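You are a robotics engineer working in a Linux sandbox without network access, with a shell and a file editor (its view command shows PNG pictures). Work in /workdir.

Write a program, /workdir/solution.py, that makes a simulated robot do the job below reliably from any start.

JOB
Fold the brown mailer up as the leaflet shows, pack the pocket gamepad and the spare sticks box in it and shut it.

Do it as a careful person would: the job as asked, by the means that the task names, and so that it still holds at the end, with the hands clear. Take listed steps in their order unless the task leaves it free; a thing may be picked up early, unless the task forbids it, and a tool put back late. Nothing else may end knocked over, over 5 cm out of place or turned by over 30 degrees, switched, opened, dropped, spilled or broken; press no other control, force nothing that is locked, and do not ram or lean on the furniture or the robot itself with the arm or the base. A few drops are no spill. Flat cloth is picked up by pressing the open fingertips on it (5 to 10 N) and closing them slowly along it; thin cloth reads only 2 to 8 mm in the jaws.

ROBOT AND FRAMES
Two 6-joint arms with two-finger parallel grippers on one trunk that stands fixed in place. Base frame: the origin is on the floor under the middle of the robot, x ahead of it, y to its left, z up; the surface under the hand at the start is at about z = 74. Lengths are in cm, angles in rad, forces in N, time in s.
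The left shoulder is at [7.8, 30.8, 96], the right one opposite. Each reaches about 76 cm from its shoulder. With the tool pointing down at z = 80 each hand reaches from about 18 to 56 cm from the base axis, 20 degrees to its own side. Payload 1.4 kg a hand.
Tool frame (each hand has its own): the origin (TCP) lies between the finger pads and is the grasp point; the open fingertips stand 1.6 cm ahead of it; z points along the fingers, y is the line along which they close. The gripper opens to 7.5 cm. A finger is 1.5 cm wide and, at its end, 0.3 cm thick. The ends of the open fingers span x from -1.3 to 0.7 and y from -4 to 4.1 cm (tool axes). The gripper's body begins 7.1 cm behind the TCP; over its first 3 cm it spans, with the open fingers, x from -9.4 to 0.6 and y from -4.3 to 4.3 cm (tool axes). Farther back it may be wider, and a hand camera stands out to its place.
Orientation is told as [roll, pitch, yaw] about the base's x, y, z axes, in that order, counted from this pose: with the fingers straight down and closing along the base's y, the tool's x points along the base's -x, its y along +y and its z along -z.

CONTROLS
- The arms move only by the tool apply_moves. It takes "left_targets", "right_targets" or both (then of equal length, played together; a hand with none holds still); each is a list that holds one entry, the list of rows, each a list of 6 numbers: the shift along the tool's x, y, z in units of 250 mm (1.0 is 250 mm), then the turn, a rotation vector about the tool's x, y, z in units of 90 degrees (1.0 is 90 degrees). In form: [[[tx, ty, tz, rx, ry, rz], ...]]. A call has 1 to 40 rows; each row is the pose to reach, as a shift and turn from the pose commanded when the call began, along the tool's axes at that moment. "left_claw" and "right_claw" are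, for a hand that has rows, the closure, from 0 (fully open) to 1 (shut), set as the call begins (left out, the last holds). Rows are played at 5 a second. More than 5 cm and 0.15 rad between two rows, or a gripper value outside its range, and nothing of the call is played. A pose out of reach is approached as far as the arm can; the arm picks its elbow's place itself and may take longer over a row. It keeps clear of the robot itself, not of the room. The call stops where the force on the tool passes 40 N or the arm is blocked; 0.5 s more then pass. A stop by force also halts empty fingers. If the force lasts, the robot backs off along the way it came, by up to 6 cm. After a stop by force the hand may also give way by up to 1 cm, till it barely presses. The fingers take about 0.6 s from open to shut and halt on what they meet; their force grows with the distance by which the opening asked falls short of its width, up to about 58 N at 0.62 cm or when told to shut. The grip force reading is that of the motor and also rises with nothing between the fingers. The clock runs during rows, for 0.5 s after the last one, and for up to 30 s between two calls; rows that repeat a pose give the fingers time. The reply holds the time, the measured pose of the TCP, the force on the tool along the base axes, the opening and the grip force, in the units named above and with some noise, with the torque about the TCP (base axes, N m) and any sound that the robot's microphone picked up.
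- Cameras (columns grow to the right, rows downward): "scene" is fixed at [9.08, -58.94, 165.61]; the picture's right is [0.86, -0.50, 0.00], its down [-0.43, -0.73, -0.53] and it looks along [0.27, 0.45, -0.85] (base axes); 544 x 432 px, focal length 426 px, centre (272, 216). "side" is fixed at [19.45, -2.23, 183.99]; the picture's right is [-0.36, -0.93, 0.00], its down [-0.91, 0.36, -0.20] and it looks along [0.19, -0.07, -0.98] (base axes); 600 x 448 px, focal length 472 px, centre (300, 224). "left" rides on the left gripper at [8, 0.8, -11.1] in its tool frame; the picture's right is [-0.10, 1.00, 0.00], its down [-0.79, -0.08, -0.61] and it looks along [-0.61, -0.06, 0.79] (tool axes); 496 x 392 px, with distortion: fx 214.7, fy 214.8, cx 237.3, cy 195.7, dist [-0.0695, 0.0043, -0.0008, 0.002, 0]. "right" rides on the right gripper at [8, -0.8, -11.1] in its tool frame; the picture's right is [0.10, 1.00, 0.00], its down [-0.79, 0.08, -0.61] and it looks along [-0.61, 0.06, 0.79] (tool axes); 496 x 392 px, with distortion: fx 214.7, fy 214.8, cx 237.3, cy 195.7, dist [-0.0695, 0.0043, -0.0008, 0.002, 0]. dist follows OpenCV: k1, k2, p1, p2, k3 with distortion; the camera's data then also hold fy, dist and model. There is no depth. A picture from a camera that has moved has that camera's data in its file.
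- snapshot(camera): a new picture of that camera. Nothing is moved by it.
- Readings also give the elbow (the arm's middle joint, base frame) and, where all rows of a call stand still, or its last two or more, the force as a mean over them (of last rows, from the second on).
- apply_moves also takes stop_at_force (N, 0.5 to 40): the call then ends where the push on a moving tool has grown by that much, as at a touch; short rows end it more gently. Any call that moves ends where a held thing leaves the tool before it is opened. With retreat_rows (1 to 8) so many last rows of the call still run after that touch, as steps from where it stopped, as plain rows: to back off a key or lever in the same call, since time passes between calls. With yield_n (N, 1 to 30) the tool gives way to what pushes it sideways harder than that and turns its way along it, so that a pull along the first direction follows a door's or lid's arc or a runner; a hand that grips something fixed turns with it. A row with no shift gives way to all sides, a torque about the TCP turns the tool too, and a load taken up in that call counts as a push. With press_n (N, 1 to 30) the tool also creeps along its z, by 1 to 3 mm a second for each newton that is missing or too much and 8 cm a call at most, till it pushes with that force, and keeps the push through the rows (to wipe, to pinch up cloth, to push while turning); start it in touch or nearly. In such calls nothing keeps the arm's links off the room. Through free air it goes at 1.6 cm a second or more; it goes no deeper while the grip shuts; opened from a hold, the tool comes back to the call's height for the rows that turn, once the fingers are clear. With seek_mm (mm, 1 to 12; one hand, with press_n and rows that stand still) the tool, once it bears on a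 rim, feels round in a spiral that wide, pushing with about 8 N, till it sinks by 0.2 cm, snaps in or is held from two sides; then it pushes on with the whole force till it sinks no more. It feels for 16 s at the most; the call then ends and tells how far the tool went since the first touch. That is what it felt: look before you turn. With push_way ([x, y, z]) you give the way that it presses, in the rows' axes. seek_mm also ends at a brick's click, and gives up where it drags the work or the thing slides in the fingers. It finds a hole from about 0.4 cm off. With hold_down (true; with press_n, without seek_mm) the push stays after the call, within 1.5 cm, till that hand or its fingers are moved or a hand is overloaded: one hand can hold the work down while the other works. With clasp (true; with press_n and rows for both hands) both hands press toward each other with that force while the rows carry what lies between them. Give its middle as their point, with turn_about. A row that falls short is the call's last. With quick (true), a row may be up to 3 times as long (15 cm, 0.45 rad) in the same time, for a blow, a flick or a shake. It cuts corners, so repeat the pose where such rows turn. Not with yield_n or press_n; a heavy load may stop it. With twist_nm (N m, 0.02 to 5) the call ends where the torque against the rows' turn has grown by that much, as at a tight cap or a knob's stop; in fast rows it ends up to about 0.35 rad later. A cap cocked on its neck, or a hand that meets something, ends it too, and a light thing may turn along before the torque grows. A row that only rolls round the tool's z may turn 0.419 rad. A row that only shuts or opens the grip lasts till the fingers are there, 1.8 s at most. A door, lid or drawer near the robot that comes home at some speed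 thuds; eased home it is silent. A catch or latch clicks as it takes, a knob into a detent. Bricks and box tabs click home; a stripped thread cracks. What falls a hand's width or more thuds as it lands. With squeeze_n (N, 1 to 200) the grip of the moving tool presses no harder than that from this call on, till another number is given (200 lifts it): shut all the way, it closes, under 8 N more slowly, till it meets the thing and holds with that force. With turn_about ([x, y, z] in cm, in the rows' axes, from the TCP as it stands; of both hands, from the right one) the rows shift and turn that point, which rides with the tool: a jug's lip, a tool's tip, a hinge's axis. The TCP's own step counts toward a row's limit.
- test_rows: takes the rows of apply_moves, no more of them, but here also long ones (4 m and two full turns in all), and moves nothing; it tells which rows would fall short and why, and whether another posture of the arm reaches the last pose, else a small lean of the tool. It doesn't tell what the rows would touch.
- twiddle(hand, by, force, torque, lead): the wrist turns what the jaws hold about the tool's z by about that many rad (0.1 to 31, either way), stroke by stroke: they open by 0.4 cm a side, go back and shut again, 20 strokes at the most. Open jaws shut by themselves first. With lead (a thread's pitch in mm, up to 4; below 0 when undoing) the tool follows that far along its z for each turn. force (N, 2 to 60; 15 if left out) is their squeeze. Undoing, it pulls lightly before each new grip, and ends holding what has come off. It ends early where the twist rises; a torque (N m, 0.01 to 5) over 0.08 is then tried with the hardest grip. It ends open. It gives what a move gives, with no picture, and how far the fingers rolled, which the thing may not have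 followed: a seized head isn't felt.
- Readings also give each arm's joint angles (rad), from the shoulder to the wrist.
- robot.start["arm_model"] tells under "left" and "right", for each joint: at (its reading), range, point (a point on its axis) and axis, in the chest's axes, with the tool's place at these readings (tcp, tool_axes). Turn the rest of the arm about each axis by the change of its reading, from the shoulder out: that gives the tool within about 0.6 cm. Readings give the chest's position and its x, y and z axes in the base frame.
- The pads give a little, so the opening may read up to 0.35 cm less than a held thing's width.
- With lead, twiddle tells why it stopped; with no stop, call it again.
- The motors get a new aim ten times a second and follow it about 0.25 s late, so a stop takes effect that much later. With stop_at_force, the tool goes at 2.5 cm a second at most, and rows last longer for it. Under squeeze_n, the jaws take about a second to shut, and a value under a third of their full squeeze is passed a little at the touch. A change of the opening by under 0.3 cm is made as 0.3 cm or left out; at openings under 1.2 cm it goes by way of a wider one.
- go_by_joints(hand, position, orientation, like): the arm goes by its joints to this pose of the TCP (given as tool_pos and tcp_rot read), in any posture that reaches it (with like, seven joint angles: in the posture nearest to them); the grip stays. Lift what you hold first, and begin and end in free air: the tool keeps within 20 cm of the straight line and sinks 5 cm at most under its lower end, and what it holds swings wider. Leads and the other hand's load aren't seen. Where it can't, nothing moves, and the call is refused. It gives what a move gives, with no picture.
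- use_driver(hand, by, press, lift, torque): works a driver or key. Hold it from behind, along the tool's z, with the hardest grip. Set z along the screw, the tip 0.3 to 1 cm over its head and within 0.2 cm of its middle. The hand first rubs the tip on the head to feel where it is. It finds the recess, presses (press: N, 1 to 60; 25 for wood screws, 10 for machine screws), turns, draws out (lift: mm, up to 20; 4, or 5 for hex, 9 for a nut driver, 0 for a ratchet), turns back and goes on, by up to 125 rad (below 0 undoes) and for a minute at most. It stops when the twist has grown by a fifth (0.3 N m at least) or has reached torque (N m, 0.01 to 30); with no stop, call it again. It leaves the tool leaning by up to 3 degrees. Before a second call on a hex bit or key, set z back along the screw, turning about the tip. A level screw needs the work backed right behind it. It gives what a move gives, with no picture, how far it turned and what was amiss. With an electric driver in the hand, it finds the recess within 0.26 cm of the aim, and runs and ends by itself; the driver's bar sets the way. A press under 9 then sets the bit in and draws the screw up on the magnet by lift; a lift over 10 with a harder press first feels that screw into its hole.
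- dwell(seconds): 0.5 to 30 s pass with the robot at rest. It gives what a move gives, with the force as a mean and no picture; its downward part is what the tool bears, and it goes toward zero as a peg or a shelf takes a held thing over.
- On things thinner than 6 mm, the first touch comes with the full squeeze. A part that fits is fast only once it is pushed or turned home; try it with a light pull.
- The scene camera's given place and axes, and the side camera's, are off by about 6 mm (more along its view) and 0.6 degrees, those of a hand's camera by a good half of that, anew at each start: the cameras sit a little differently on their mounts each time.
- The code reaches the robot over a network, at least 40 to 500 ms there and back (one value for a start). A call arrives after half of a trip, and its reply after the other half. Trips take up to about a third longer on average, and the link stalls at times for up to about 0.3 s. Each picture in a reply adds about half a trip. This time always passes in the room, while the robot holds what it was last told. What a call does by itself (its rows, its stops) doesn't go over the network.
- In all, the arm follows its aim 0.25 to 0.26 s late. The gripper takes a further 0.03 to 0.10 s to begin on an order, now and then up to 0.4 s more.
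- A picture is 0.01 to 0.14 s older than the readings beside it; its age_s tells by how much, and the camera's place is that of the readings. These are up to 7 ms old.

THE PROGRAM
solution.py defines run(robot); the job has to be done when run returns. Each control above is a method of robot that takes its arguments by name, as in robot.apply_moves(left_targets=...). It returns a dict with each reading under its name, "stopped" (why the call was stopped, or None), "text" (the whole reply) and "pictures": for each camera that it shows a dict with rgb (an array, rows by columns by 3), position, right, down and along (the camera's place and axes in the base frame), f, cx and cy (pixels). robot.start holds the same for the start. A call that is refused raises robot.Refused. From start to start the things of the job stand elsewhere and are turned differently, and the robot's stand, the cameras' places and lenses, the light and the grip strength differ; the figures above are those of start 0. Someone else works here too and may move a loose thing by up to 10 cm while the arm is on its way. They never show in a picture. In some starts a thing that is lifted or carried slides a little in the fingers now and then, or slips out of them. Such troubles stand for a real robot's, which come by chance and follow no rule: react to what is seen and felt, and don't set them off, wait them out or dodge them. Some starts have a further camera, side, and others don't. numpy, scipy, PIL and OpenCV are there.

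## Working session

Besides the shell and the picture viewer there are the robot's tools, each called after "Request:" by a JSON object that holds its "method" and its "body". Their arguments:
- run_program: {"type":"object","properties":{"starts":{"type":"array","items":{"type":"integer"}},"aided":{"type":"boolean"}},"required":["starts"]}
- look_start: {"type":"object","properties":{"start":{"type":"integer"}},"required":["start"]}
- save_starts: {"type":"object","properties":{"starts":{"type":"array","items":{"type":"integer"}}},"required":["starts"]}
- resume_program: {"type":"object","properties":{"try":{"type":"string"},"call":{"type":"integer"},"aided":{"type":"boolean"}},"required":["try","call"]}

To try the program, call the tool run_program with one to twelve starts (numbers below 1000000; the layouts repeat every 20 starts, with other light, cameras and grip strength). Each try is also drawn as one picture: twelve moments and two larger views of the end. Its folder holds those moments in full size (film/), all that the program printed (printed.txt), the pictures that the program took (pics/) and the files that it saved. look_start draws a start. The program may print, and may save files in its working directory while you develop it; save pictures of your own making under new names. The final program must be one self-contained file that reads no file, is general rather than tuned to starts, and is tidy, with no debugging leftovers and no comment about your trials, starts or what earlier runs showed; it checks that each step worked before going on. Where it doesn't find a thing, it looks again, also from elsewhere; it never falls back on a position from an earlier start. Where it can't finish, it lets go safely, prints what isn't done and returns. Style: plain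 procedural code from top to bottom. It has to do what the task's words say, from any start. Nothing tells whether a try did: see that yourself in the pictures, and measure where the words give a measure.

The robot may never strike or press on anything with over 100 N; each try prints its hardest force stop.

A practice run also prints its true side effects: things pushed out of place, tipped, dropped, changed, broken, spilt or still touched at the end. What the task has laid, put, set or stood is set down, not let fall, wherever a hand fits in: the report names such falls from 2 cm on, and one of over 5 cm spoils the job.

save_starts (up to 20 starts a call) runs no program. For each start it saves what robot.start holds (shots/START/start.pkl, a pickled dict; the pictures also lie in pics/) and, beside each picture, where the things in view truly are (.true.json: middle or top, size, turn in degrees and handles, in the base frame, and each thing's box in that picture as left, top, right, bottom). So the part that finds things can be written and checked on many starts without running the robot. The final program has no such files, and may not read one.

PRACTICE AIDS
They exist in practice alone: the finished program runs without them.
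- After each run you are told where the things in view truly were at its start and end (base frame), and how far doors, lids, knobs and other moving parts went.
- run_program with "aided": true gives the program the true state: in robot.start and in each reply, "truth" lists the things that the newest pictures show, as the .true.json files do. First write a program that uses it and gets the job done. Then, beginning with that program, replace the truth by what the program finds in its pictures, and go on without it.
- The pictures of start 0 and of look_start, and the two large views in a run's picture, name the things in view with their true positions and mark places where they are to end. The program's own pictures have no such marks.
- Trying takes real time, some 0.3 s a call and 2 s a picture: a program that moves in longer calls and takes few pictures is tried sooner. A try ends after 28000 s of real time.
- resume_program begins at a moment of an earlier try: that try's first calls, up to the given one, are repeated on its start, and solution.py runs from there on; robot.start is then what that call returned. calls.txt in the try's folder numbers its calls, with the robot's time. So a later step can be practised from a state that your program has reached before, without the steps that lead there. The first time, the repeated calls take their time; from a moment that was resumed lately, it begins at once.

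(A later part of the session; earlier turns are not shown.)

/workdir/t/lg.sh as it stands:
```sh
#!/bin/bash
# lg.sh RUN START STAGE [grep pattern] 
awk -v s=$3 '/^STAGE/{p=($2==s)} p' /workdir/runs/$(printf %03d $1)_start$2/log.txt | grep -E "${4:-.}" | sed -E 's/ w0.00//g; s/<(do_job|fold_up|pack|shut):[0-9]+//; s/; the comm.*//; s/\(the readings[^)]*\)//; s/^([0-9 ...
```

```bash
cd /workdir; (W=130 t/lg.sh 83 34 15 "MOUTH|BOX"|tail -1; W=130 t/lg.sh 83 34 16 "LIE|GRASP|BOX|STI|NESTED" | grep -v "None true"; W=170 t/lg.sh 83 34 20 "shut_lid|LOOK|TRY" | head -40) | head -100
```

```text
 MOUTH gamepad (62.2,.0) true (-.5,2.6,1.1,81.9,.0)
 GRASP right (50.9,-24.2,102.6) (50.9,-24.2,74.5,102.6,0,-.0) (1.9,1.9)
 GRASP right (50.7,-24.0,101.9) (50.7,-24.0,74.5,101.9,0,-.0) (1.7,1.7)
34 take:959<put_in:1763 STI(50.7,-24.1,76.8,-78.0,.0) | r(12.4,-23.2,2.1) off(.1,.2,.1) F(6,1,-2) w4.44 
35 put_in:1768 STI(37.6,-11.1,83.6,-92.0,13.0) | r(-1.0,-10.6,8.9) off(.1,-.1,0) F(-3,-4,0) w4.44 
36 put_in:1769 STI(37.6,-16.2,75.0,88.0,180.0) | r(-1.0,-10.6,8.9) off(.1,-.1,0) F(-1,-1,0) w5.12 
 LIE sticks box [8, 9] (-.8,-15.8,1.1,100.0,26.6) true (-.9,-15.8,1.0,90.9,180.0)
 LIE sticks box [8, 9, 10] (-.6,-15.9,.7,93.1,4.0) true (-.9,-15.8,1.0,90.9,180.0)
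 GRASP right (37.8,-16.3,88.1) (37.8,-16.3,74.5,-91.9,0,-.0) (1.1,1.1)
 GRASP right (37.7,-16.3,88.1) (37.7,-16.3,74.5,-91.9,0,-.0) (1.1,1.1)
60 take:959<put_in:1763 STI(37.8,-16.1,76.9,88.0,179.0) | r(-.8,-15.4,2.0) off(0,.5,.0) F(1,0,-2) w4.40 
61 put_in:1768 STI(37.1,-15.4,83.6,-93.0,169.0) | r(-1.2,-15.0,8.8) off(.2,0,-.1) F(-3,-3,0) w4.40 
62 put_in:1769 STI(35.6,-15.3,75.0,-93.0,180.0) | r(-1.2,-15.0,8.7) off(.1,-.1,-.2) F(-1,-1,0) w5.12 
 LIE sticks box [14, 15] (-2.8,-14.9,.7,91.9,6.7) true (-2.9,-15.2,1.0,89.6,180.0)
 LIE sticks box [14, 15, 16] (-2.8,-15.2,1.0,92.5,7.0) true (-2.9,-15.2,1.0,89.6,180.0)
 GRASP right (35.6,-15.3,87.0) (35.6,-15.3,74.5,-93.0,0,-.0) (2.3,2.3)
 GRASP right (35.6,-15.8,88.1) (35.6,-15.8,74.5,-91.9,0,-.0) (2.4,2.4)
90 take:959<put_in:1763 STI(36.0,-15.2,77.0,-92.0,179.0) | r(-2.5,-15.7,2.1) off(.4,-.1,.2) F(-1,-1,-2) w4.44 
92 put_in:1768 STI(37.9,-8.4,83.8,87.0,168.0) | r(-.7,-7.3,9.0) off(.2,.2,.1) F(-4,-4,1) w4.44 
93 put_in:1769 STI(37.9,-8.3,77.8,-94.0,90.0) | r(-.7,-7.3,9.0) off(.2,.2,.1) F(-1,-2,0) w5.12 
 LIE sticks box [22, 23] (-.6,-9.0,4.2,103.1,59.7) true (-.9,-8.0,3.8,88.6,90.0)
 LIE sticks box [22, 23, 24] (-.6,-8.4,3.8,92.5,-95.0) true (-.9,-8.0,3.8,88.6,90.0)
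 GRASP left (38.1,-8.6,89.9) (38.1,-8.6,77.5,-93.2,-7.5,38.5) (-.1,.5)
111 take:959<put_in:1017 STI(38.0,-8.4,79.2,7.0,91.0) | l(-.6,-8.3,4.6) off(.0,.1,-.4) F(-2,0,-2) w4.48 
112 put_in:1021<put_in:1762 STI(38.7,.0,86.4,77.0,136.0) | l(-.5,.6,11.7) off(-.1,-.1,.1) F(-4,5,0) w4.48 
113 set_down:967<put_in:1023 STI(40.0,-.1,79.2,77.0,136.0) | l(.9,.4,4.5) off(.0,-.1,.0) F(0,-1,3) w4.48 
115 withdraw:1421 BOX(42.1,19.4,-7.0,.0) err(-3.0,-19.7,4.4) GAM(42.1,22.2,75.1,-103.0,.0) STI(37.7,-5.9,84.7,42.0,98.0) lid=-2 | 
116 set_down:967<withdraw:1422 STI(38.0,-7.2,79.2,44.0,98.0) | l(-.9,-7.3,4.5) off(0,.1,-.2) F(1,1,2) w4.44 
117 set_down:969<withdraw:1422 STI(38.1,-8.0,77.9,46.0,98.0) | l(-.7,-8.1,3.1) off(0,.2,-.4) F(-1,3,6) w4.44 
119 set_down:974<withdraw:1422 STI(38.2,-6.9,77.5,-80.0,90.0) | l(-1.8,-2.8,10.3) off(.1,0,-.2) F(2,-2,-3) w5.12 
 NESTED bring the mailer within reach (42.1,19.5,-6.4)
136 take_hold:1193<hold:1210 BOX(42.8,19.0,-4.0,.0) err(-.7,.5,-2.4) GAM(42.5,21.5,75.2,-100.0,.0) lid=1 | l(5.7,7.8,11.5) off(.1,
141 hold:1212<draw_back:1219 BOX(43.7,19.6,.0,2.0) err(-.8,.0,-1.9) GAM(43.2,22.1,75.5,-97.0,2.0) | l(5.6,8.5,11.8) off(.1,.1,-.4)
142 hold:1214<draw_back:1219 BOX(38.7,-.6,.0,2.0) err(-.5,.2,.0) GAM(38.2,1.9,75.4,-97.0,2.0) STI(37.5,-11.6,77.5,176.0,90.0) | l(
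146 release:1172<draw_back:1220 BOX(39.4,-.8,.0,3.0) err(-.4,1.0,.8) GAM(38.9,1.8,75.5,-97.0,3.0) lid=-0 | l(5.7,7.2,11.9) off(.5,
147 let_go:808<release:1173 BOX(39.4,-.7,.0,.0) err(-.4,.9,.8) | l(6.0,7.0,11.6) off(.5,-.1,.1) F(-2,0,1) w7.52 
162 hold:1212<draw_back:1219 BOX(39.6,.1,1.0,2.0) err(.1,-.5,-.6) GAM(39.1,2.6,75.4,-96.0,2.0) | l(5.2,8.6,11.6) off(-.3,.3,-.7) F
163 hold:1214<draw_back:1219 BOX(38.4,-.3,.0,.0) err(-.2,-.1,.0) GAM(37.9,2.2,75.2,-96.0,.0) | l(5.6,8.0,11.3) off(.1,.2,-.2) F(1,
 LIE sticks box [35, 36] (-.9,-11.1,3.5,93.1,91.0) true (-1.1,-11.3,3.5,91.0,90.0)
 LIE sticks box [35, 36, 37] (-.9,-11.1,3.5,90.0,91.0) true (-1.1,-11.3,3.5,91.0,90.0)
 GRASP right (37.7,-11.6,90.0) (37.7,-11.6,77.1,90.0,0,-38.0) (.6,1.1)
183 take:959<put_in:1017 STI(37.9,-11.8,79.4,22.0,90.0) | r(-.7,-11.2,4.8) off(.2,-.1,.2) F(0,0,-2) w4.40 
184 put_in:1021<put_in:1762 STI(38.3,-.9,85.9,-77.0,45.0) | r(-.2,-1.0,11.5) off(.2,-.3,.1) F(0,1,1) w4.40 
185 set_down:967<put_in:1023 STI(39.2,-.3,79.5,-77.0,44.0) | r(.7,-.2,5.0) off(-.2,.3,.5) F(-4,-4,4) w4.40 
188 withdraw:1421 BOX(41.5,-21.0,10.0,.0) err(-2.9,20.5,-10.0) GAM(40.7,-18.2,75.1,-87.0,.0) STI(37.5,-13.9,84.5,-100.0,84.0) | r(
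189 set_down:967<withdraw:1422 BOX(41.5,-20.4,7.0,1.0) err(-2.9,19.9,-7.0) STI(40.4,-12.7,80.9,-46.0,85.0) lid=-3 | r(1.9,-12.0,6.
190 set_down:969<withdraw:1422 BOX(41.3,-19.1,7.0,.0) err(-2.7,18.6,-7.0) GAM(40.6,-16.5,75.2,-89.0,.0) STI(40.8,-11.5,80.2,-30.0,
191 let_go:807<withdraw:1428 STI(39.3,-11.7,79.6,-15.0,89.0) lid=-7 | r(.9,-11.5,2.6) off(-.8,-.6,-.5) F(-4,1,0) w4.72 
192 let_go:808<withdraw:1428 BOX(41.0,-19.2,9.0,1.0) err(-2.4,18.7,-9.0) back=88 | r(1.0,-11.3,2.9) off(-.6,-.4,-.2) F(1,-1,-1) w5
193 let_go:809<withdraw:1428 STI(38.4,-11.6,79.4,-16.0,86.0) lid=-1 | r(.9,-15.4,8.6) off(-.8,-.3,.0) F(1,2,-2) w5.92 
 NESTED bring the mailer within reach (41.3,-19.2,9.0)
207 take_hold:1193<hold:1210 BOX(41.4,-19.1,9.0,.0) err(-.1,-.1,.0) lid=1 | l(5.6,7.7,11.4) off(0,-.1,-.1) F(-2,3,0) w0.24 
212 hold:1212<draw_back:1219 BOX(41.6,-18.6,10.0,2.0) err(.2,-.4,-.2) GAM(41.0,-15.9,75.4,-88.0,2.0) STI(38.5,-10.9,79.4,-25.0,83.
213 hold:1214<draw_back:1219 BOX(38.0,.0,1.0,.0) err(.2,-.4,-1.0) GAM(37.9,2.6,75.1,-98.0,.0) STI(36.2,7.9,79.3,-27.0,85.0) | l(5.
 LIE sticks box [44, 45] (-1.9,7.2,5.8,107.5,-127.0) true (-1.9,8.0,5.3,151.6,85.0)
 LIE sticks box [44, 45, 46] (-2.1,8.4,5.1,92.5,88.6) true (-1.9,8.0,5.3,151.6,85.0)
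 GRASP right (36.1,8.3,92.9) (36.1,8.3,78.9,95.0,-2.6,-45.0) (-.1,1.1)
233 take:959<put_in:1017 STI(36.2,7.9,80.6,-36.0,85.0) | r(-2.1,8.5,6.3) off(.0,.1,-.1) F(1,1,-2) w4.40 
234 put_in:1021<put_in:1762 STI(37.8,-.8,85.6,-80.0,35.0) | r(-.4,-.8,11.0) off(.0,-.1,.1) F(-4,-5,-1) w4.40 
235 set_down:967<put_in:1023 STI(39.0,-.7,79.0,-80.0,35.0) | r(.8,-.5,4.4) off(-.1,0,-.0) F(1,0,2) w4.40 
237 set_down:973<put_in:1023 STI(39.7,-.1,76.9,-82.0,8.0) | r(1.4,-.5,4.1) off(.2,.2,1.1) F(-2,-1,0) w5.12 
 TRY 1
315 travel:783<shut_lid:1396 | l(4.9,14.3,21.9) off(-.1,.3,-.1) F(-4,2,-2) w4.80 
316 shut_lid:1397 | l(9.1,3.6,22.2) off(-.2,.1,-.2) F(-6,6,-3) w4.80 
317 shut_lid:1399 back=91 lid=6 tuck=95 | l(3.3,3.4,17.0) off(.4,-.1,.1) F(6,-5,4) w4.80 
318 shut_lid:1400 lid=22 tuck=119 | l(1.0,3.5,13.7) off(.3,.0,-.2) F(-6,4,2) w4.80 
319 shut_lid:1402 lid=18 tuck=122 | l(.9,3.5,13.5) off(.3,0,-.2) F(4,-3,3) w4.00 
320 release:1172<shut_lid:1403 | r(-6.0,-5.0,5.0) off(-.1,-.1,-.1) F(-1,-2,-4) w0.24 
324 shut_lid:1406 BOX(38.0,-.3,-1.0,.0) err(.9,-.2,.5) GAM(37.9,2.3,75.1,-98.0,.0) STI(39.7,-.4,76.9,-82.0,8.0) lid=26 | l(-.8,3.4,13.0) off(.2,-.1,.7) F(3,-2,2) w4.00 
325 shut_lid:1406 lid=39 | l(-2.1,3.3,11.7) off(0,-.2,1.0) F(2,-2,5) w4.00 
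326 shut_lid:1406 lid=53 tuck=124 | l(-2.8,3.4,9.7) off(-.1,-.1,.4) F(1,-3,4) w4.00 
327 shut_lid:1406 BOX(38.4,-.3,-1.0,.0) err(.5,-.2,.5) lid=65 tuck=122 | l(-3.2,3.5,8.1) off(-.1,0,.2) F(-1,0,5) w4.00 
328 shut_lid:1407 STI(40.2,-.3,76.8,-83.0,8.0) lid=77 tuck=100 | l(-4.3,3.5,7.5) off(-.6,0,-1.0) F(-2,1,2) w4.76 
329 shut_lid:1408 lid=81 tuck=97 | l(-4.6,3.6,7.9) off(.1,.1,.9) F(-2,-2,21) w5.76 
330 lift_off:800<shut_lid:1409 | l(-5.2,4.1,10.9) off(-.6,.5,-1.1) F(0,-1,-1) w5.76 
 LOOK [56, 57] share 0.91 box (38.6,-.1,-1.6) err (.24,.18,-.65) lid=91/81 tuck=84/97
 TRY 2
 LOOK [58, 59] share 0.93 box (40.4,4.9,-1.5) err (.19,-.06,.53) lid=82/81 tuck=88/98
 TRY 3
 LOOK [60, 61] share 0.94 box (42.0,10.0,-2.0) err (.21,.00,-.04) lid=82/81 tuck=88/98
 TRY 4
 LOOK [62, 63] share 0.94 box (43.5,15.4,-3.0) err (.15,.18,.03) lid=81/82 tuck=90/97
 TRY 5
 LOOK [64, 65] share 0.95 box (44.7,19.1,-2.6) err (.20,.23,.42) lid=83/85 tuck=89/95
 TRY 6
 LOOK [66, 67] share 0.96 box (44.6,20.4,-2.6) err (.18,.18,-.58) lid=84/87 tuck=84/92
 TRY 7
 LOOK [68, 69] share 0.97 box (46.2,24.4,-2.6) err (.32,.18,-.58) lid=82/89 tuck=82/91
 TRY 8
 LOOK [70, 71] share 0.96 box (46.6,24.4,-2.5) err (.10,.08,.45) lid=82/92 tuck=83/88
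 TRY 9
```

```bash
cd /workdir; ls; ls src old t; cat mk.sh; wc -l src/*.py; cat src/job.py
```

```text
__pycache__
geo.py
lib0.py
lib1.py
m.sh
mk.sh
mock.py
mont.py
off.py
old
pics
plan.py
pr.sh
runs
shots
solution.py
src
st.py
start0
t
old:
e
solution_078.py
src_v1
src_v2
src_v3
src_v4
src_v5
src_v6
src_v7
src_v8

src:
arm.py
dbg.py
empty.py
job.py
model.py
saved.py
see.py

t:
a.png
avg.npy
b.png
c1.py
c2.py
c3.py
c4.py
c5.py
c6.py
c7.py
c8.py
c9.py
cal.pkl
cal1.py
cal2.py
cal58.pkl
cal58b.pkl
col.py
e1.py
e2.py
e3.py
e4.py
ed.py
finger.py
fit1.py
fm1.py
fm2.py
g1.py
g116.py
gr1.py
h1.py
h2.py
h3.py
lay.py
lg.sh
m1.txt
m2.txt
p1.py
p10.py
p2.py
p3.py
p4.py
p5.py
p6.py
p7.py
p8.py
p9.py
probe.py
probe2.py
rect.py
shape.py
sl.sh
stiff.py
sum.py
tips.py
top.py
v1.py
v2.py
v3.py
x1.py
x2.py
x3.py
x_drop.py
#!/bin/bash
# mk.sh final | mk.sh SHADOW STOP [extra files]
cd /workdir
if [ "$1" = final ]; then cat src/arm.py src/model.py src/see.py src/job.py > solution.py
else
sh=$1; st=$2; shift; shift
(cat src/arm.py src/model.py src/see.py src/job.py src/dbg.py src/saved.py; echo "SHADOW, STOP = $sh, $st"; for f in "$@"; do cat $f; done) > solution.py
fi
python3 -m py_compile solution.py; date
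  325 src/arm.py
  221 src/dbg.py
    1 src/empty.py
  790 src/job.py
   92 src/model.py
    3 src/saved.py
  321 src/see.py
 1753 total


# ---- The single steps ----

def other(hand):
    return HANDS[hand == "left"]


def shifted(w, dz=0.0, push=None, step=None):
    """The same waypoint higher up, or with another push or pace."""
    w = w + np.r_[0, 0, dz, np.zeros(8)]
    w[6:9] = w[6:9] if push is None else push
    w[9] = w[9] if step is None else step
    return w


def backed(w, distance):
    """The same waypoint, drawn back along the fingers."""
    w = shifted(w, 0, 0, 2.5)
    w[:3] -= distance * tool(w)[:3, 2]
    return w


def aside(hand, tip, yaw, lean):
    """A waypoint in the free air on a hand's side of the mailer."""
    return spot(tip, yaw, lean, step=4, side=SIDE[hand], frame=np.clip(S["box"], [34, -8, -10], [40, 8, 10]))


def beside(hand, like=None):
    """The place high beside the mailer where a hand waits, looks and turns, with the hand turned as in the waypoint like."""
    w = aside(hand, (-2, 23, 15), 0, (-8, 17))
    if like is not None:
        w[3:6] = like[3], *(0.5 * (like[4:6] + w[4:6]))
    return w


def travel(goals, claws={}):
    """Take free hands to waypoints. A hand that has far to turn does so beside the mailer."""
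    paths = {}
    for h, w in goals.items():
        now = S["goal"][h]
        paths[h] = [beside(h, now), beside(h), beside(h, w), w] if abs(now[3] - w[3]) > 35 else [w]
        paths[h] = [shifted(p, 0, 0, 4) for p in paths[h]]
        S["trim"][h] = np.zeros(3)
    move(paths, claws)


def press_on(spots, claws={}, height=5.0):
    """Come down on the card from above and then push as the waypoints say."""
    move({h: [shifted(w, height, 0, 4), shifted(w, 0.9, 0, 2.5)] for h, w in spots.items()}, claws)
    for h in spots:
        trim(h)
    move({h: [shifted(w, -0.45, 0, 0.35), w] for h, w in spots.items()})


def settled(hand):
    """The hand's goal, moved to where its fingers stand, so that they drag nothing along as the push ends."""
    return S["goal"][hand] + np.r_[0.8 * off_goal(hand)[:2], np.zeros(9)]


def lift_off(hands, height=5.0):
    move({h: [shifted(settled(h), 0, 0), shifted(settled(h), height, 0, 2.5)] for h in hands})


def let_go(hand, back=5.0, width=7.5):
    """Stop pushing, open the fingers and draw them back along their length."""
    w = settled(hand)
    if np.any(w[6:9]):
        move({hand: [shifted(w, 0, (0, 0, -2))]}, {hand: claw(opening(hand) + 0.35)})
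    move({hand: [shifted(w, 0, 0)] * 2}, {hand: claw(width)}, squeeze_n=200)
    move({hand: [backed(w, back)]})
    S["trim"][hand] = np.zeros(3)


def calibrate():
    """Find the flat blank, and learn from pictures of it in many postures where the hands and their cameras truly are."""
    for lookout in ((30, 17, 21), (36, 23, 21), (29, 13, 17), (33, 19, 19)):
        for h in sorted(HANDS, key=lambda h: SIDE[h] * S["goal"][h][1]):
            jump(h, spot(lookout, side=SIDE[h], frame=(0, 0, 0)))
        views = [dict(v, weight=0.5) for v in photos(HANDS)]
        S["box"], score = best_match(views, "card", CARD, BLANK, range(-76, 77, 4), 3)
        if score < 0.4:
            continue
        frame = np.clip(S["box"], [30, -5, -8], [34, 5, 8])
        for h in HANDS:
            jump(other(h), spot((0, 30, 17), side=-SIDE[h], frame=frame))
            for posture in [((2, 6, 12), 0, (0, 0)), ((-3, 2, 8), -50, (-16, -18)), ((0, 6, 8), -80, (-4, 25)), ((10, 3, 7), -25, (-20, 30)),
                            ((3, 12, 7), -27, (25, 15)), ((-2, 12, 6), 20, (-10, 28)), ((2, 0, 9), 70, (0, 5))]:
                jump(h, spot(*posture, side=SIDE[h], frame=frame))
                views.append(dict(photos([h])[0], weight=1.0))
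        for h in HANDS[::-1]:
            jump(h, beside(h))
        views += [dict(v, weight=0.5) for v in photos(HANDS)]
        for v in views:
            v["seen"], v["count"] = flat_fit(v, inv(eye(v)) @ flat_pose(*S["box"]))
        good = [v for v in views if v["count"] > 80]
        if all(sum(v["hand"] == h for v in good) >= 7 for h in HANDS) and fit_arms(good, S["box"]).max() < 2.5:
            S["views"] = views
            return map_table(views)
    raise GiveUp("the flat mailer wasn't found")


def look(creases=()):
    """Find the mailer's place and the angles of these creases with the free hands' cameras; from elsewhere too, if need be."""
    hands = [h for h in HANDS if h != S["holder"]]
    bent = {n for n in PANELS if S["angles"][n] or n in creases}
    loose = {"lid"} if S["angles"]["outerL"] > 70 else {"back", "floor"} if bent == {"back"} else {"back", "front"} & bent
    creases = sorted({*creases, *loose})
    S["views"] = []
    for lookout in (((-2, 23, 15), 0, (-8, 17)), ((4, 25, 17), -30, (0, 15))):
        travel({h: aside(h, *lookout) for h in hands})
        for h in hands:
            if h in S["adrift"] and not S["holder"]:
                jump(h, S["goal"][h])
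        S["views"] += photos(hands)
        if find_mailer(S["views"], creases) > 0.8:
            return
        creases = sorted({*creases, *bent})
    raise GiveUp("the mailer can't be made out")


def locate(name):
    """Where a thing lies on the table. If the last pictures don't show it, the hands look round."""
    place = find_thing(name, S["views"])
    for lookout in (((10, 26, 15), 0, (-8, 0)), ((8, 30, 12), -30, (0, -5)), ((-2, 32, 17), 0, (0, 0))):
        if place is None:
            travel({h: aside(h, *lookout) for h in HANDS})
            S["views"] = photos(HANDS)
            place = find_thing(name, S["views"])
    if place is None:
        raise GiveUp("the %s wasn't found" % name)
    return place


def room_for(waypoints, width):
    """For each waypoint, how far the hand there keeps from the upright parts of the mailer."""
    F, centre = frames(S["angles"]), np.array([35.0, 0, 0])
    cells = {n: GRID[footprint([p[3]], centre)] - centre[:2] for n, p in PANELS.items()}
    card = np.vstack([carry(flat_pose(*S["box"]) @ F[n], np.c_[xy, np.zeros(len(xy))]) for n, xy in cells.items()])
    card = card[card[:, 2] > TABLE + 2.5]
    gaps = []
    for w in waypoints:
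        x, y, z = carry(inv(tool(w)), card).T
        gripper = np.max([z - 1.6, x - 0.6, np.interp(z, [-5.3, -5.2, 1.6], [-9, -5.6, -0.5]) - x,
                          abs(y) - width / 2 - np.interp(z, [-5.2, -1, 1.6], [2.5, 0.7, 0.2])], 0)
        camera = np.max([z + 10.5, x - 10.5, -x, abs(y) - 2.2], 0)
        wrist = np.maximum(z + 19, np.hypot(x + 4.4, y) - 9)
        gaps.append(np.min([gripper, camera, wrist], initial=9))
    return np.array(gaps)


def grasp(hand, place, height=0.0, slope=0.0, width=7.5, like=None):
    """The waypoint for taking a thing at (x, y, yaw): the way round that suits the arm, or that of the waypoint like, and
    leaning no more than it takes to keep the elbow well bent and the hand off the mailer."""
    inward = (6, 30 * SIDE[hand]) - place[:2]
    ways = [inward / np.linalg.norm(inward)] + [np.array(dirs(S["box"][2] + a)) for a in (180, 90 * SIDE[hand], 0)]
    yaws = sorted(place[2] % 180 - [0, 180], key=lambda yaw: abs(yaw - (-30 * SIDE[hand] if like is None else like[3])))
    square_on = lengthwise(place[2], np.clip(slope, -38, 38))
    options, costs = [], []
    for lean in range(0, 34, 3):
        for k, way in enumerate(ways if lean else ways[:1]):
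            for yaw in yaws if like is None else yaws[:1]:
                turn, tilt = turn_and_lean(attitude(0, lean * way) @ DOWN @ square_on @ attitude(yaw - place[2], (0, 0)))
                options.append(np.r_[place[:2], TABLE + height + 0.45 + lean / 60, turn, tilt, 0, 0, 0, 2.5, 0])
                costs.append(lean + 20 * (k > 0) + (yaw != yaws[0]))
    room = np.minimum(room_for(options, width), room_for([shifted(w, 4) for w in options], width))
    for i in np.argsort(costs + 60 * np.maximum(1 - room, 0), kind="stable"):
        goal = tool(shifted(options[i], 5))
        q = joints_for(hand, goal)[0]
        if room[i] > -1 and q[2] > np.radians(40) and np.abs(true_pose(hand, q) - goal).max() < 0.1:
            return options[i]
    raise Failed("the %s hand can't get at %s" % (hand, place[:2].round()))


def way_to(hand, down):
    """The way from beside the mailer to above a grasp. Once the lid stands, the hand comes in alongside it."""
    above = backed(shifted(down, 4), 3.5)
    short = max(26 - SIDE[hand] * carry(inv(flat_pose(*S["box"])), above[:3])[1], 0) * S["loaded"]
    out = above + np.r_[rot("z", S["box"][2]) @ (0, SIDE[hand] * short, 0), np.zeros(8)]
    return [shifted(w, step=3) for w in (aside(hand, (4, 28, 10), SIDE[hand] * down[3], (0, 0)), out, above)]


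def holds(hand, name):
    return abs(opening(hand) - THINGS[name]["width"]) < 0.45


def take(name, lie=None):
    """Pick a thing up by its long sides, once a close look shows that it lies where the hand has gone; or, if it has fallen
    on the mailer, as lie says. Tells the hand, and how far that must lean toward its camera to hold the thing level."""
    if lie is None:
        place, height, slope, width = locate(name), 0, 0, 7.5
        hand = HANDS[int(place[1] < S["box"][1])]
    else:
        place = np.r_[carry(flat_pose(*S["box"]), lie[:3])[:2], S["box"][2] + lie[3]]
        height, slope, width = max(lie[2] - 0.85, 0), lie[4], THINGS[name]["width"] + 1.4
        hand = HANDS[int((slope * dirs(lie[3])[1] if abs(slope) > 15 else -lie[1]) > 0)]
    travel({other(hand): beside(other(hand))})
    down = grasp(hand, place, height, slope, width)
    way = [aside(hand, (4, 28, 11), SIDE[hand] * S["goal"][hand][3], (0, 0)), *way_to(hand, down), shifted(down, 4)]
    move({hand: way}, {hand: claw(width)}, squeeze_n=200)
    for _ in range(4 if lie is None else 0):
        place = find_thing(name, photos([hand]), place)
        if place is None:
            raise Failed("the %s has gone" % name)
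        aimed, down = down, grasp(hand, place, like=down)
        if np.linalg.norm((down - aimed)[:2]) < 1.5 and abs(down[3] - aimed[3]) < 12:
            break
        move({hand: [shifted(down, 4)]})
    trim(hand)
    move({hand: [shifted(down, 2.5), shifted(down, 1, step=1.0), shifted(down, step=0.5)]})
    if off_goal(hand)[2] > 0.8:
        raise Failed("a finger came down on the %s" % name)
    move({hand: [down] * 4}, {hand: 1}, squeeze_n=15)
    if abs(opening(hand) - THINGS[name]["height"]) < 0.4:
        across = tool(down)[:2, 1] * -np.sign(tool(down)[0, 1])
        move({hand: [shifted(down, 1.5), shifted(down, 0.8) + np.r_[np.zeros(4), 36 * across, np.zeros(5)]]}, again=0)
        raise Failed("the %s stood on its side and has been laid over" % name)
    if not holds(hand, name):
        raise Failed("the %s isn't in the hand" % name)
    S["taken"] = hand, name, down
    move({hand: [shifted(down, 1.5, step=1.0)]}, again=0)
    x, _, z = tool(down)[:3, :3].T @ lengthwise(place[2], slope)[:, 0]
    return hand, -np.degrees(np.arctan(z / x))


def set_down(hand, w):
    """Lower the held thing till the fingertips are at the waypoint, and let it go if it has got there."""
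    name = S["taken"][1]
    move({hand: [backed(w, 1.5)]}, again=0)
    trim(hand, (1, 1, 0))
    move({hand: [shifted(w, 0, 0, 0.6), shifted(w, 0, (0, 0, -2))]}, again=0)
    if off_goal(hand)[2] > 1.2 or not holds(hand, name):
        raise Failed("the %s didn't get to its place" % name)
    S["taken"] = None
    move({hand: [shifted(w, 0, 0)] * 2}, {hand: claw(THINGS[name]["width"] + 0.6)}, squeeze_n=200)
    move({hand: [shifted(backed(w, 2.5), step=1.0), backed(w, 9)]})


def better_place(name, busy):
    """A place (x, y, yaw) nearby with more room for a thing that is in the way; None if it isn't, or there is none."""
    places = {n: locate(n) for n in THINGS}
    shapes = {n: footprint([THINGS[n]["outline"]], places[n]) for n in THINGS}
    others = (S["mat"] & ~S["free"] & ~widened(shapes[name], 3)) | shapes[[n for n in THINGS if n != name][0]]
    here = distance_to(busy)[shapes[name]].min() - 2.2
    if here > -1:
        return None
    room = np.min([distance_to(busy) - 2.2, distance_to(others) - 2.2, distance_to(~S["mat"]) - 0.5], 0)
    side = np.sign(places[name][1] - S["box"][1])
    reach = np.linalg.norm(GRID - (6, 30 * side), axis=-1)
    toil = 0.03 * np.linalg.norm(GRID - places[name][:2], axis=-1) + 0.15 * np.maximum(abs(reach - 35) - 11, 0) + 9 * (side * GRID[..., 1] < 5)
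    found = []
    for turn in range(-90, 90, 15):
        kernel = footprint([THINGS[name]["outline"]], np.array([0, 0, places[name][2] + turn]), 0, np.full(2, -7), (29, 29))
        least = cv2.erode(np.minimum(room, 0.5), np.uint8(kernel))
        cell = np.unravel_index(np.argmax(least - toil), toil.shape)
        found.append((least[cell] - toil[cell] - abs(turn) / 400, least[cell], *GRID[cell], places[name][2] + turn))
    return np.array(max(found)[2:]) if max(found)[1] > here + 0.7 else None


def park(name, busy):
    place = better_place(name, busy)
    hand, _ = take(name)
    set_down(hand, grasp(hand, place))


def fallen(name):
    """How a thing lies that has fallen on the mailer or on end beside it, judged with a look from the front; else None."""
    lie = find_at_mailer(name, S["views"])
    if lie is not None or at_mouth(name, S["views"])[0] > 12:
        hand = HANDS[int(lie is not None and lie[1] < 0)]
        travel({hand: spot((-4, 6, 13), 0, (-15, 0), side=SIDE[hand])}, {hand: 0})
        lie = find_at_mailer(name, S["views"] + photos([hand]))
        travel({hand: beside(hand)})
    return lie if lie is not None and lie[2] > 2.4 else None


def put_in(name, floor):
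    """Set a thing down lengthwise in the middle of the mailer, at this height. The hand leans away from the upright lid."""
    hand, level = take(name, fallen(name))
    lean = np.clip(level, -8, 22)
    high = 8.9 + np.max(THINGS[name]["outline"]) * abs(dirs(level - lean)[1])
< truncated lines 405-609 >
...g the ear of the back wall (end 1) or of the front wall (end -1) far in, so that it comes to rest about square."""
    def at(angle, torque=0.0, clear=0.0):
        c, s = dirs(angle)
        off = clear + np.interp(angle, [0, 30], [1.0 + 0.3 * end, 0.65])
        lean = [np.interp(angle, [0, 90, 150], v) for v in (([-8, -18, -33], [32, 34, 33]) if end > 0 else ([-8, 0, 5], [25, 25, 24]))]
        return spot((end * (5.95 - 4.1 * s + off * c), 9.5 + 4.1 * c + off * s, 2.4), 72, lean,
                    np.array([-end * c, -s, 0]) * torque / 4.5, 2.0, side=SIDE[hand])

    start = at(-8 + 8 * end, clear=1.2)
    travel({hand: start + np.r_[rot("z", S["box"][2]) @ (0, 4 * SIDE[hand], 3), np.zeros(8)]}, {hand: 1})
    move({hand: [start]})
    trim(hand)
    move({hand: [at(0), at(20, 4)] + [at(a, 4.5) for a in (40, 60, 80, 100, 118, 135)] + [at(152, 5)]}, rest=15)
    move({hand: [at(135, 3.5), at(115, 2), at(95, 0.5), at(80, clear=0.5), at(75, clear=2.0), spot((-2, 19, 7), 72, (-5, 25), side=SIDE[hand])]})


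def fold_ears(hand):
    hold(other(hand), "lid")
    for wall, end in (("back", 1), ("front", -1)):
        if S["angles"][wall + hand[0].upper()] < 70:
            fold_ear(hand, end)


def right_front(hand):
    """Tip the front wall inward, so that it comes to rest as upright as it can."""
    at = lambda x, z, push=0, step=2.5: spot((x, 8, z), 0, (-15, 10), (push, 0, 0), step, side=SIDE[hand])
    travel({hand: at(-10.5, 10)}, {hand: 1})
    move({hand: [at(-10.5, 4.5), at(-6.6, 4.5, 1.5, 1.0)]}, rest=2)
    move({hand: [at(-10, 4.5), at(-10, 10), beside(hand)]})


def at_side(hand, y, z, lean, push=(0, 0), step=1.5, finger=0.0):
    """A waypoint for a hand that works on its side wall, with its jaws across the wall."""
    yaw, lean = turn_and_lean(rot("x", -lean) @ attitude(0, (np.interp(lean, [15, 50], [-17, -5]), 0)))
    return spot((-3.3, y, z), yaw, lean, (0, *push), step, finger, SIDE[hand])


def raise_side(hand):
    """The hand on the lid tips the mailer, so that this one gets under the side flap and raises it."""
    at = lambda *a, **k: at_side(hand, *a, **k)

    def raising(angle, width=0.0):
        c, s = dirs(angle)
        r = np.interp(angle, [0, 35, 90], [11.6, 10.0, 9.2])
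        return at(9.82 + r * c, 0.3 + r * s, np.interp(angle, [40, 80], [48, 54]), (-0.8 * s, 0.8 * c), finger=-width / 2)

    holder = other(hand)
    travel({hand: at(25, 8, 40)}, {hand: 1})
    move({hand: [at(25, 4, 48, step=2.5), at(25, 2, 48)], holder: [on_lid(holder), on_lid(holder, 1)]})
    trim(hand)
    move({hand: [at(24.5, 1.2, 48), at(21.6, 1.2, 48), raising(12)]})
    move({holder: [on_lid(holder), on_lid(holder, 0, 9)], hand: [raising(16), raising(22)]})
    if off_goal(holder)[2] > 1.0:
        raise Failed("the lid has slid in the fingers")
    S["box"] = S["box"] + off_goal(holder) * [0.5, 1, 0]  # the mailer has gone along with the holding hand
    move({hand: [raising(a) for a in (35, 50, 62)]})
    move({hand: [raising(65, 1.6)]}, {hand: claw(1.6)})
    move({hand: [raising(68, 3.2), raising(78, 3.2)]}, {hand: claw(3.2)})


def latch_side(hand, hard):
    """With the outer fingertip on the outer wall, the flat of the inner finger bends the flap over and presses the ridge hard:
    the tabs only drop into their slots once its outer crease has given. The hand then turns upright, pinches the walls over
    the ears and, with a light grip, draws the inner one down till its tabs click."""
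    def at(z, lean, push=(0, 0), width=3.2, y=9.97, step=1.0):
        return at_side(hand, y, z, lean, push, step, width / 2)

    trim(hand, (1, 0, 1))
    move({hand: [at(5.7, 54, (-1.5, 0), y=11.5), at(5.0, 54, (-3, -2), step=0.5)]})
    move({hand: [at(4.3, 54, (-2, -5), step=0.4)]})
    if hard:
        move({hand: [at(3.7, 54, (-2, -9), step=0.3), at(3.3, 54, (-2, -20))]}, rest=10)
        S["creased"] = True
        move({hand: [at(3.3, 40, (-2, -12))]})
    move({hand: [at(3.3, 25, (-1, -5)), at(2.9, 12, (-1, -2)), at(2.8, 0, (-1, -1))]})
    move({hand: [at(2.8, 0, width=2.0)]}, {hand: claw(2.0)})
    move({hand: [at(2.8, 0, width=0.9)]}, {hand: 1}, rest=3, squeeze_n=200)
    for _ in range(3):  # the jaws may leave out so small a change
        move({hand: [at(2.8, 0, width=0.9)]}, {hand: 1}, rest=5, squeeze_n=4)
        if S["reply"][hand + "_grip_force"] < 15:
            break
        move({hand: [at(2.8, 0, width=0.9)]}, {hand: claw(1.5)}, rest=1)
    for squeeze, push in ((4, 4), (4, 7), (4, 10), (8, 13)):
        if not S["clicks"] and tip_at(hand)[2] > 1.2:
            move({hand: [at(2.8, 0, (0, -push), 0.9)]}, {hand: 1}, rest=2, squeeze_n=squeeze)
    S["goal"][hand][2] += min(off_goal(hand)[2], 0)
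    let_go(hand, 7, 3.0)


def fold_side(hand):
    """Raise a side wall, unless it is partly up already, and roll its inner wall over the ears."""
    outer = S["angles"]["outer" + hand[0].upper()]
    hold(other(hand), "lid")
    if outer > 25:
        travel({hand: at_side(hand, 17, 4.4, 54, finger=1.6)}, {hand: claw(3.2)})
        move({hand: [at_side(hand, 13, 4.6, 54, finger=1.6)]})
    else:
        if S["angles"]["outer" + other(hand)[0].upper()] < 25:
            right_front(hand)
        raise_side(hand)
    latch_side(hand, outer > 78 or not S["creased"])
    S["rechecks"] += outer > 78


def latched(hand):
    """The side wall stands, and its tabs were heard or it has twice more been pressed home with nothing left to click."""
    return S["angles"]["outer" + hand[0].upper()] > 78 and (S["clicks"] > 0 or S["rechecks"] > 1)


def on_flap(hand, lid, crease, turn, reach, lean, push=(0, 0, 0), step=2.0):
    """A waypoint for holding one of the lid's flaps, in the lid's own axes: crease is a point of the flap's crease, turn the
    flap's rotation about it, and reach the way from there to the fingertips. lid is the lid's angle."""
    R = rot("y", -lid)
    yaw, lean = turn_and_lean(R @ turn @ attitude(-90, (0, lean)))
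    return spot([5.66, 0, 6.44] + R @ (crease + turn @ reach), yaw, lean, R @ push, step, side=SIDE[hand])


def fold_wing(hand):
    """Take a wing by its faces and turn it about its crease. Then, with one finger behind the lid, the other presses it nearly
    flat: it springs back to about square."""
    held = lambda angle: on_flap(hand, -6, (0, 8.67, 6.6), rot("z", angle), (0, 2.9, 0), 55)
    at = lambda x, y: on_flap(hand, -4, (x, y, 6.6), np.eye(3), (0, 0, 0), 60, step=1.2)
    hold(other(hand), "front")
    if S["angles"]["wing" + hand[0].upper()] < 35:
        travel({hand: backed(held(0), 6)}, {hand: claw(5)})
        trim(hand)
        move({hand: [held(0)]})
        move({hand: [held(0)] * 3}, {hand: 1}, squeeze_n=200)
        move({hand: [held(a) for a in np.linspace(0, 126, 13)[1:]]}, rest=2)
        move({hand: [held(a) for a in (114, 102, 90, 78)]})
        let_go(hand, 6, 2.5)
        move({hand: [backed(held(a), 7) for a in (50, 25)]})
    travel({hand: backed(at(-1.3, 11.5), 3)}, {hand: claw(5)})
    move({hand: [at(-1.3, 11.5)]})
    trim(hand)
    move({hand: [at(-1.3, 7.2)]})
    move({hand: [at(-1.6, 6.0)]}, {hand: claw(3.5)})
    move({hand: [at(-0.45, 4.8)]}, {hand: claw(1.2)}, rest=8)
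    move({hand: [at(-1.3, 7.2)]}, {hand: claw(4.4)})
    move({hand: [at(-1.3, 11), backed(at(-1.3, 11), 4)]})


def fold_tuck(hand):
    """Take the tuck by its faces and bend it over; the lid leans back with that."""
    at = lambda lid, angle, push=0: on_flap(hand, lid, (0, 1.5, 11), rot("y", -angle), (0, 0, 2.3), 22, (push, 0, -push))
    hold(other(hand), "front")
    travel({hand: spot((7.6, 13, 20.3), -90, (-4, 22), side=SIDE[hand])}, {hand: 0})
    trim(hand)
    move({hand: [shifted(at(-11, 15), 0.7), at(-11, 15)]})
    move({hand: [at(-11, 15, 0.5)] * 3}, {hand: 1}, squeeze_n=200)
    move({hand: [at(-16, 29, 1.3), at(-21, 43, 2), at(-26, 58, 2.3)]})
    move({hand: [at(-31, 74, 2.3), at(-35, 90, 2.5), at(-39, 103, 2.5), at(-43, 115, 2.5)]}, rest=2)
    move({hand: [at(-37, 98, 1.5), at(-31, 81, 0.7), at(-25, 64)]})
    let_go(hand, 6, 3.5)
    move({hand: [spot((4, 14, 22), -90, (-15, 10), side=SIDE[hand])]})


def shut_lid(hand):
    """Take the lid and the tuck between the fingers like a roof, squeeze it till the tuck will pass the front wall, and turn
    it about the lid's crease. The finger on the lid then presses it home."""
    def at(lid, tuck, lean, width, inward=0.0, step=1.2):
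        tip = rot("y", -lid) @ ([0, 0, 11] + rot("y", -tuck) @ [0.15, 0, 3.6])
        way = tip / np.linalg.norm(tip)
        return spot([5.66, 3.5, 6.44] + tip + rot("y", lean) @ [width / 2, 0, 0], -90, (lean, 0),
                    -inward * way + 0.8 * (lid > -10) * rot("y", -90) @ way, step, side=SIDE[hand])

    def on_top(lid, lean, width, force):
        tip = rot("y", -lid) @ [0.15, 0, 7.5]
        return spot([5.66, 3.5, 6.44] + tip - rot("y", lean) @ [width / 2, 0, 0], -90, (lean, 0),
                    rot("y", -lid) @ [-force, 0, 0], 1.2, side=SIDE[hand])

    hold(other(hand), "front")
    travel({hand: spot((5, 14, 22), -90, (-15, 10), side=SIDE[hand])}, {hand: claw(4.8)})
    move({hand: [shifted(at(-19, 60, -18, 4.8, step=3), 2)]})
    trim(hand)
    move({hand: [at(-19, 60, -18, 4.8), at(-6, 74, -5, 4.8, 1.0), at(8, 88, 6, 4.8, 2.2)]})
    move({hand: [at(17, 101, 9, 4.8, 3.2), at(24, 107, 9, 4.8, 3.5)]})
    trim(hand)
    move({hand: [at(24, 112, 9, 4.0, 2.5)]}, {hand: claw(4.0)})
    release()
    for lid in (38, 50, 60, 69):
        trim(hand)
        move({hand: [at(lid, 112, 33 - lid, 4.0, 0.6)]})
    move({hand: [on_top(71, -12, 4.7, 2.5)]}, {hand: claw(4.7)})
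    move({hand: [on_top(78, 3, 5.8, 3), on_top(91, 12, 5.8, 5), on_top(92, 12, 5.8, 9)]}, {hand: claw(5.8)}, rest=8)
    lift_off([hand])


# ---- The job ----

def withdraw():
    """Put back what is being carried, let go of the card, and take the hands back beside the mailer, the holding one last."""
    for h in sorted(HANDS, key=lambda h: h == S["holder"]):
        with contextlib.suppress(Failed, S["robot"].Refused):
            if S["taken"] and S["taken"][0] == h and holds(*S["taken"][:2]):
                down = S["taken"][2]
                out = aside(h, (-2, 27, 9), SIDE[h] * S["goal"][h][3], (-10, 0))
                move({h: [shifted(S["goal"][h], TABLE + 9 - S["goal"][h][2]), out, *way_to(h, down)]}, again=0)
                set_down(h, down)
        with contextlib.suppress(Failed, S["robot"].Refused):
            if h == S["holder"]:
                release()
        with contextlib.suppress(Failed, S["robot"].Refused):
            if np.linalg.norm((S["goal"][h] - beside(h))[:3]) > 3:
                let_go(h, 7, opening(h) + 1.5)
                travel({h: beside(h)})
        with contextlib.suppress(Failed, S["robot"].Refused):
            jump(h, beside(h))
    S["taken"] = None


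def repeat(what, done, step, *args, rests={}):
    """Do a step and look at the outcome till done tells that it has worked. rests are the angles that it should leave."""
    for _ in range(8):
        if step not in (slide, draw_back) and strayed([1.7, 3.0, 6.0]):
            bring_to(S["place"])
        if done():
            return
        try:
            step(*args)
            S["angles"].update(rests)
        except (Failed, S["robot"].Refused) as why:
            print("%s: %s; trying again" % (what, why))
            withdraw()
        look(rests)
    if not done():
        raise GiveUp("couldn't " + what)


def fold(what, rests, slack, step, *args):
    """Repeat a step till these creases are seen to rest no more than slack short of their angles."""
    repeat(what, lambda: all(S["angles"][n] > angle - slack for n, angle in rests.items()), step, *args, rests=rests)


def bring_to(place):
    """Bring the mailer to (x, y, yaw); from now on it is brought back there whenever it has strayed."""
    S["place"] = place
    repeat("bring the mailer within reach", lambda: not strayed([0.9, 1.6, 3.2]), slide if S["angles"]["back"] < 60 else draw_back)


def choose_places():
    """Where the blank should lie while its lid is raised, where it is folded, and the part of the table that this needs."""
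    def area(x0, x1, y):
        return [(x0, -y), (x1, -y), (x1, y), (x0, y)]

    y = np.clip(0.6 * GRID[S["mat"]][:, 1].mean() - 1, -5, 5)
    farthest = max(27.5, GRID[S["mat"]][:, 0].min() + 2)
    room = [x for x in np.arange(27, farthest + 0.1, 0.5) if S["table"][footprint([PANELS["tuck"][3]], np.array([x, y, 0]))].all()]
    near, work = np.array([max(room, default=27), y, 0]), np.array([38.2, y, 0])
    busy = footprint([area(-6, 6, 23.5), area(-6, 0, 28), area(-10, 12, 17)], work) | footprint([area(20, 25, 13)], near)
    for t in np.linspace(0, 1, 12):
        busy |= footprint(BLANK, S["box"] + t * (near - S["box"])) | footprint([area(-6, 6, 23.5)], near + t * (work - near))
    return near, work, busy


def fold_up():
    calibrate()
    near, work, busy = choose_places()
    for name in THINGS:
        repeat("move the %s out of the way" % name, lambda: better_place(name, busy) is None, park, name, busy)

    lead = HANDS[int(work[1] < 0)]
    bring_to(near)
    fold("lift the back wall", dict(back=9.5), 5.5, crack, lead, (11.62, 11.3), 1, 33)
    fold("raise the lid", dict(back=43), 12, raise_back, lead, 100, 1)
    bring_to(work)
    fold("lift the front wall", dict(front=25), 5, crack, lead, (-11.95, 5), -1, 42)
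    fold("fold the front wall up", dict(front=84), 8, raise_front, lead)
    fold("fold the back wall up", dict(back=80), 8, raise_back, lead, 147, 10)
    for hand, k in (("right", "R"), ("left", "L")):
        fold("fold the %s ears in" % hand, {"back" + k: 87, "front" + k: 87}, 17, fold_ears, hand)
    for hand, k in (("left", "L"), ("right", "R")):
        S.update(clicks=0, rechecks=0, creased=False)
        repeat("latch the %s side wall" % hand, lambda: latched(hand), fold_side, hand,
               rests=dict.fromkeys(("front", "outer" + k, "top" + k, "inner" + k), 90))
    repeat("let go of the lid", lambda: not S["holder"], release)


def pack():
    S["loaded"], floor = True, CARD
    for name, thing in THINGS.items():
        repeat("pack the " + name, lambda: packed(name), put_in, name, floor)
        floor += thing["height"]


def shut():
    S["place"] = None
    lead = HANDS[int(S["box"][1] < 0)]
    for hand in (other(lead), lead):
        fold("fold the lid's %s wing" % hand, {"wing" + hand[0].upper(): 92}, 14, fold_wing, hand)
    fold("fold the tuck", dict(tuck=59, lid=-17), 20, fold_tuck, lead)
    fold("shut the lid", dict(lid=91, tuck=90), 6, shut_lid, lead)


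def run(robot):
    begin(robot)
    to_do = ["fold the mailer up", "pack it", "shut it"]
    try:
        for part in (fold_up, pack, shut):
            part()
            to_do.pop(0)
        print("The mailer is folded, packed and shut.")
    except Exception as why:
        print("Stopped: %s. Still to do: %s." % (why, ", ".join(to_do)))
        withdraw()
```

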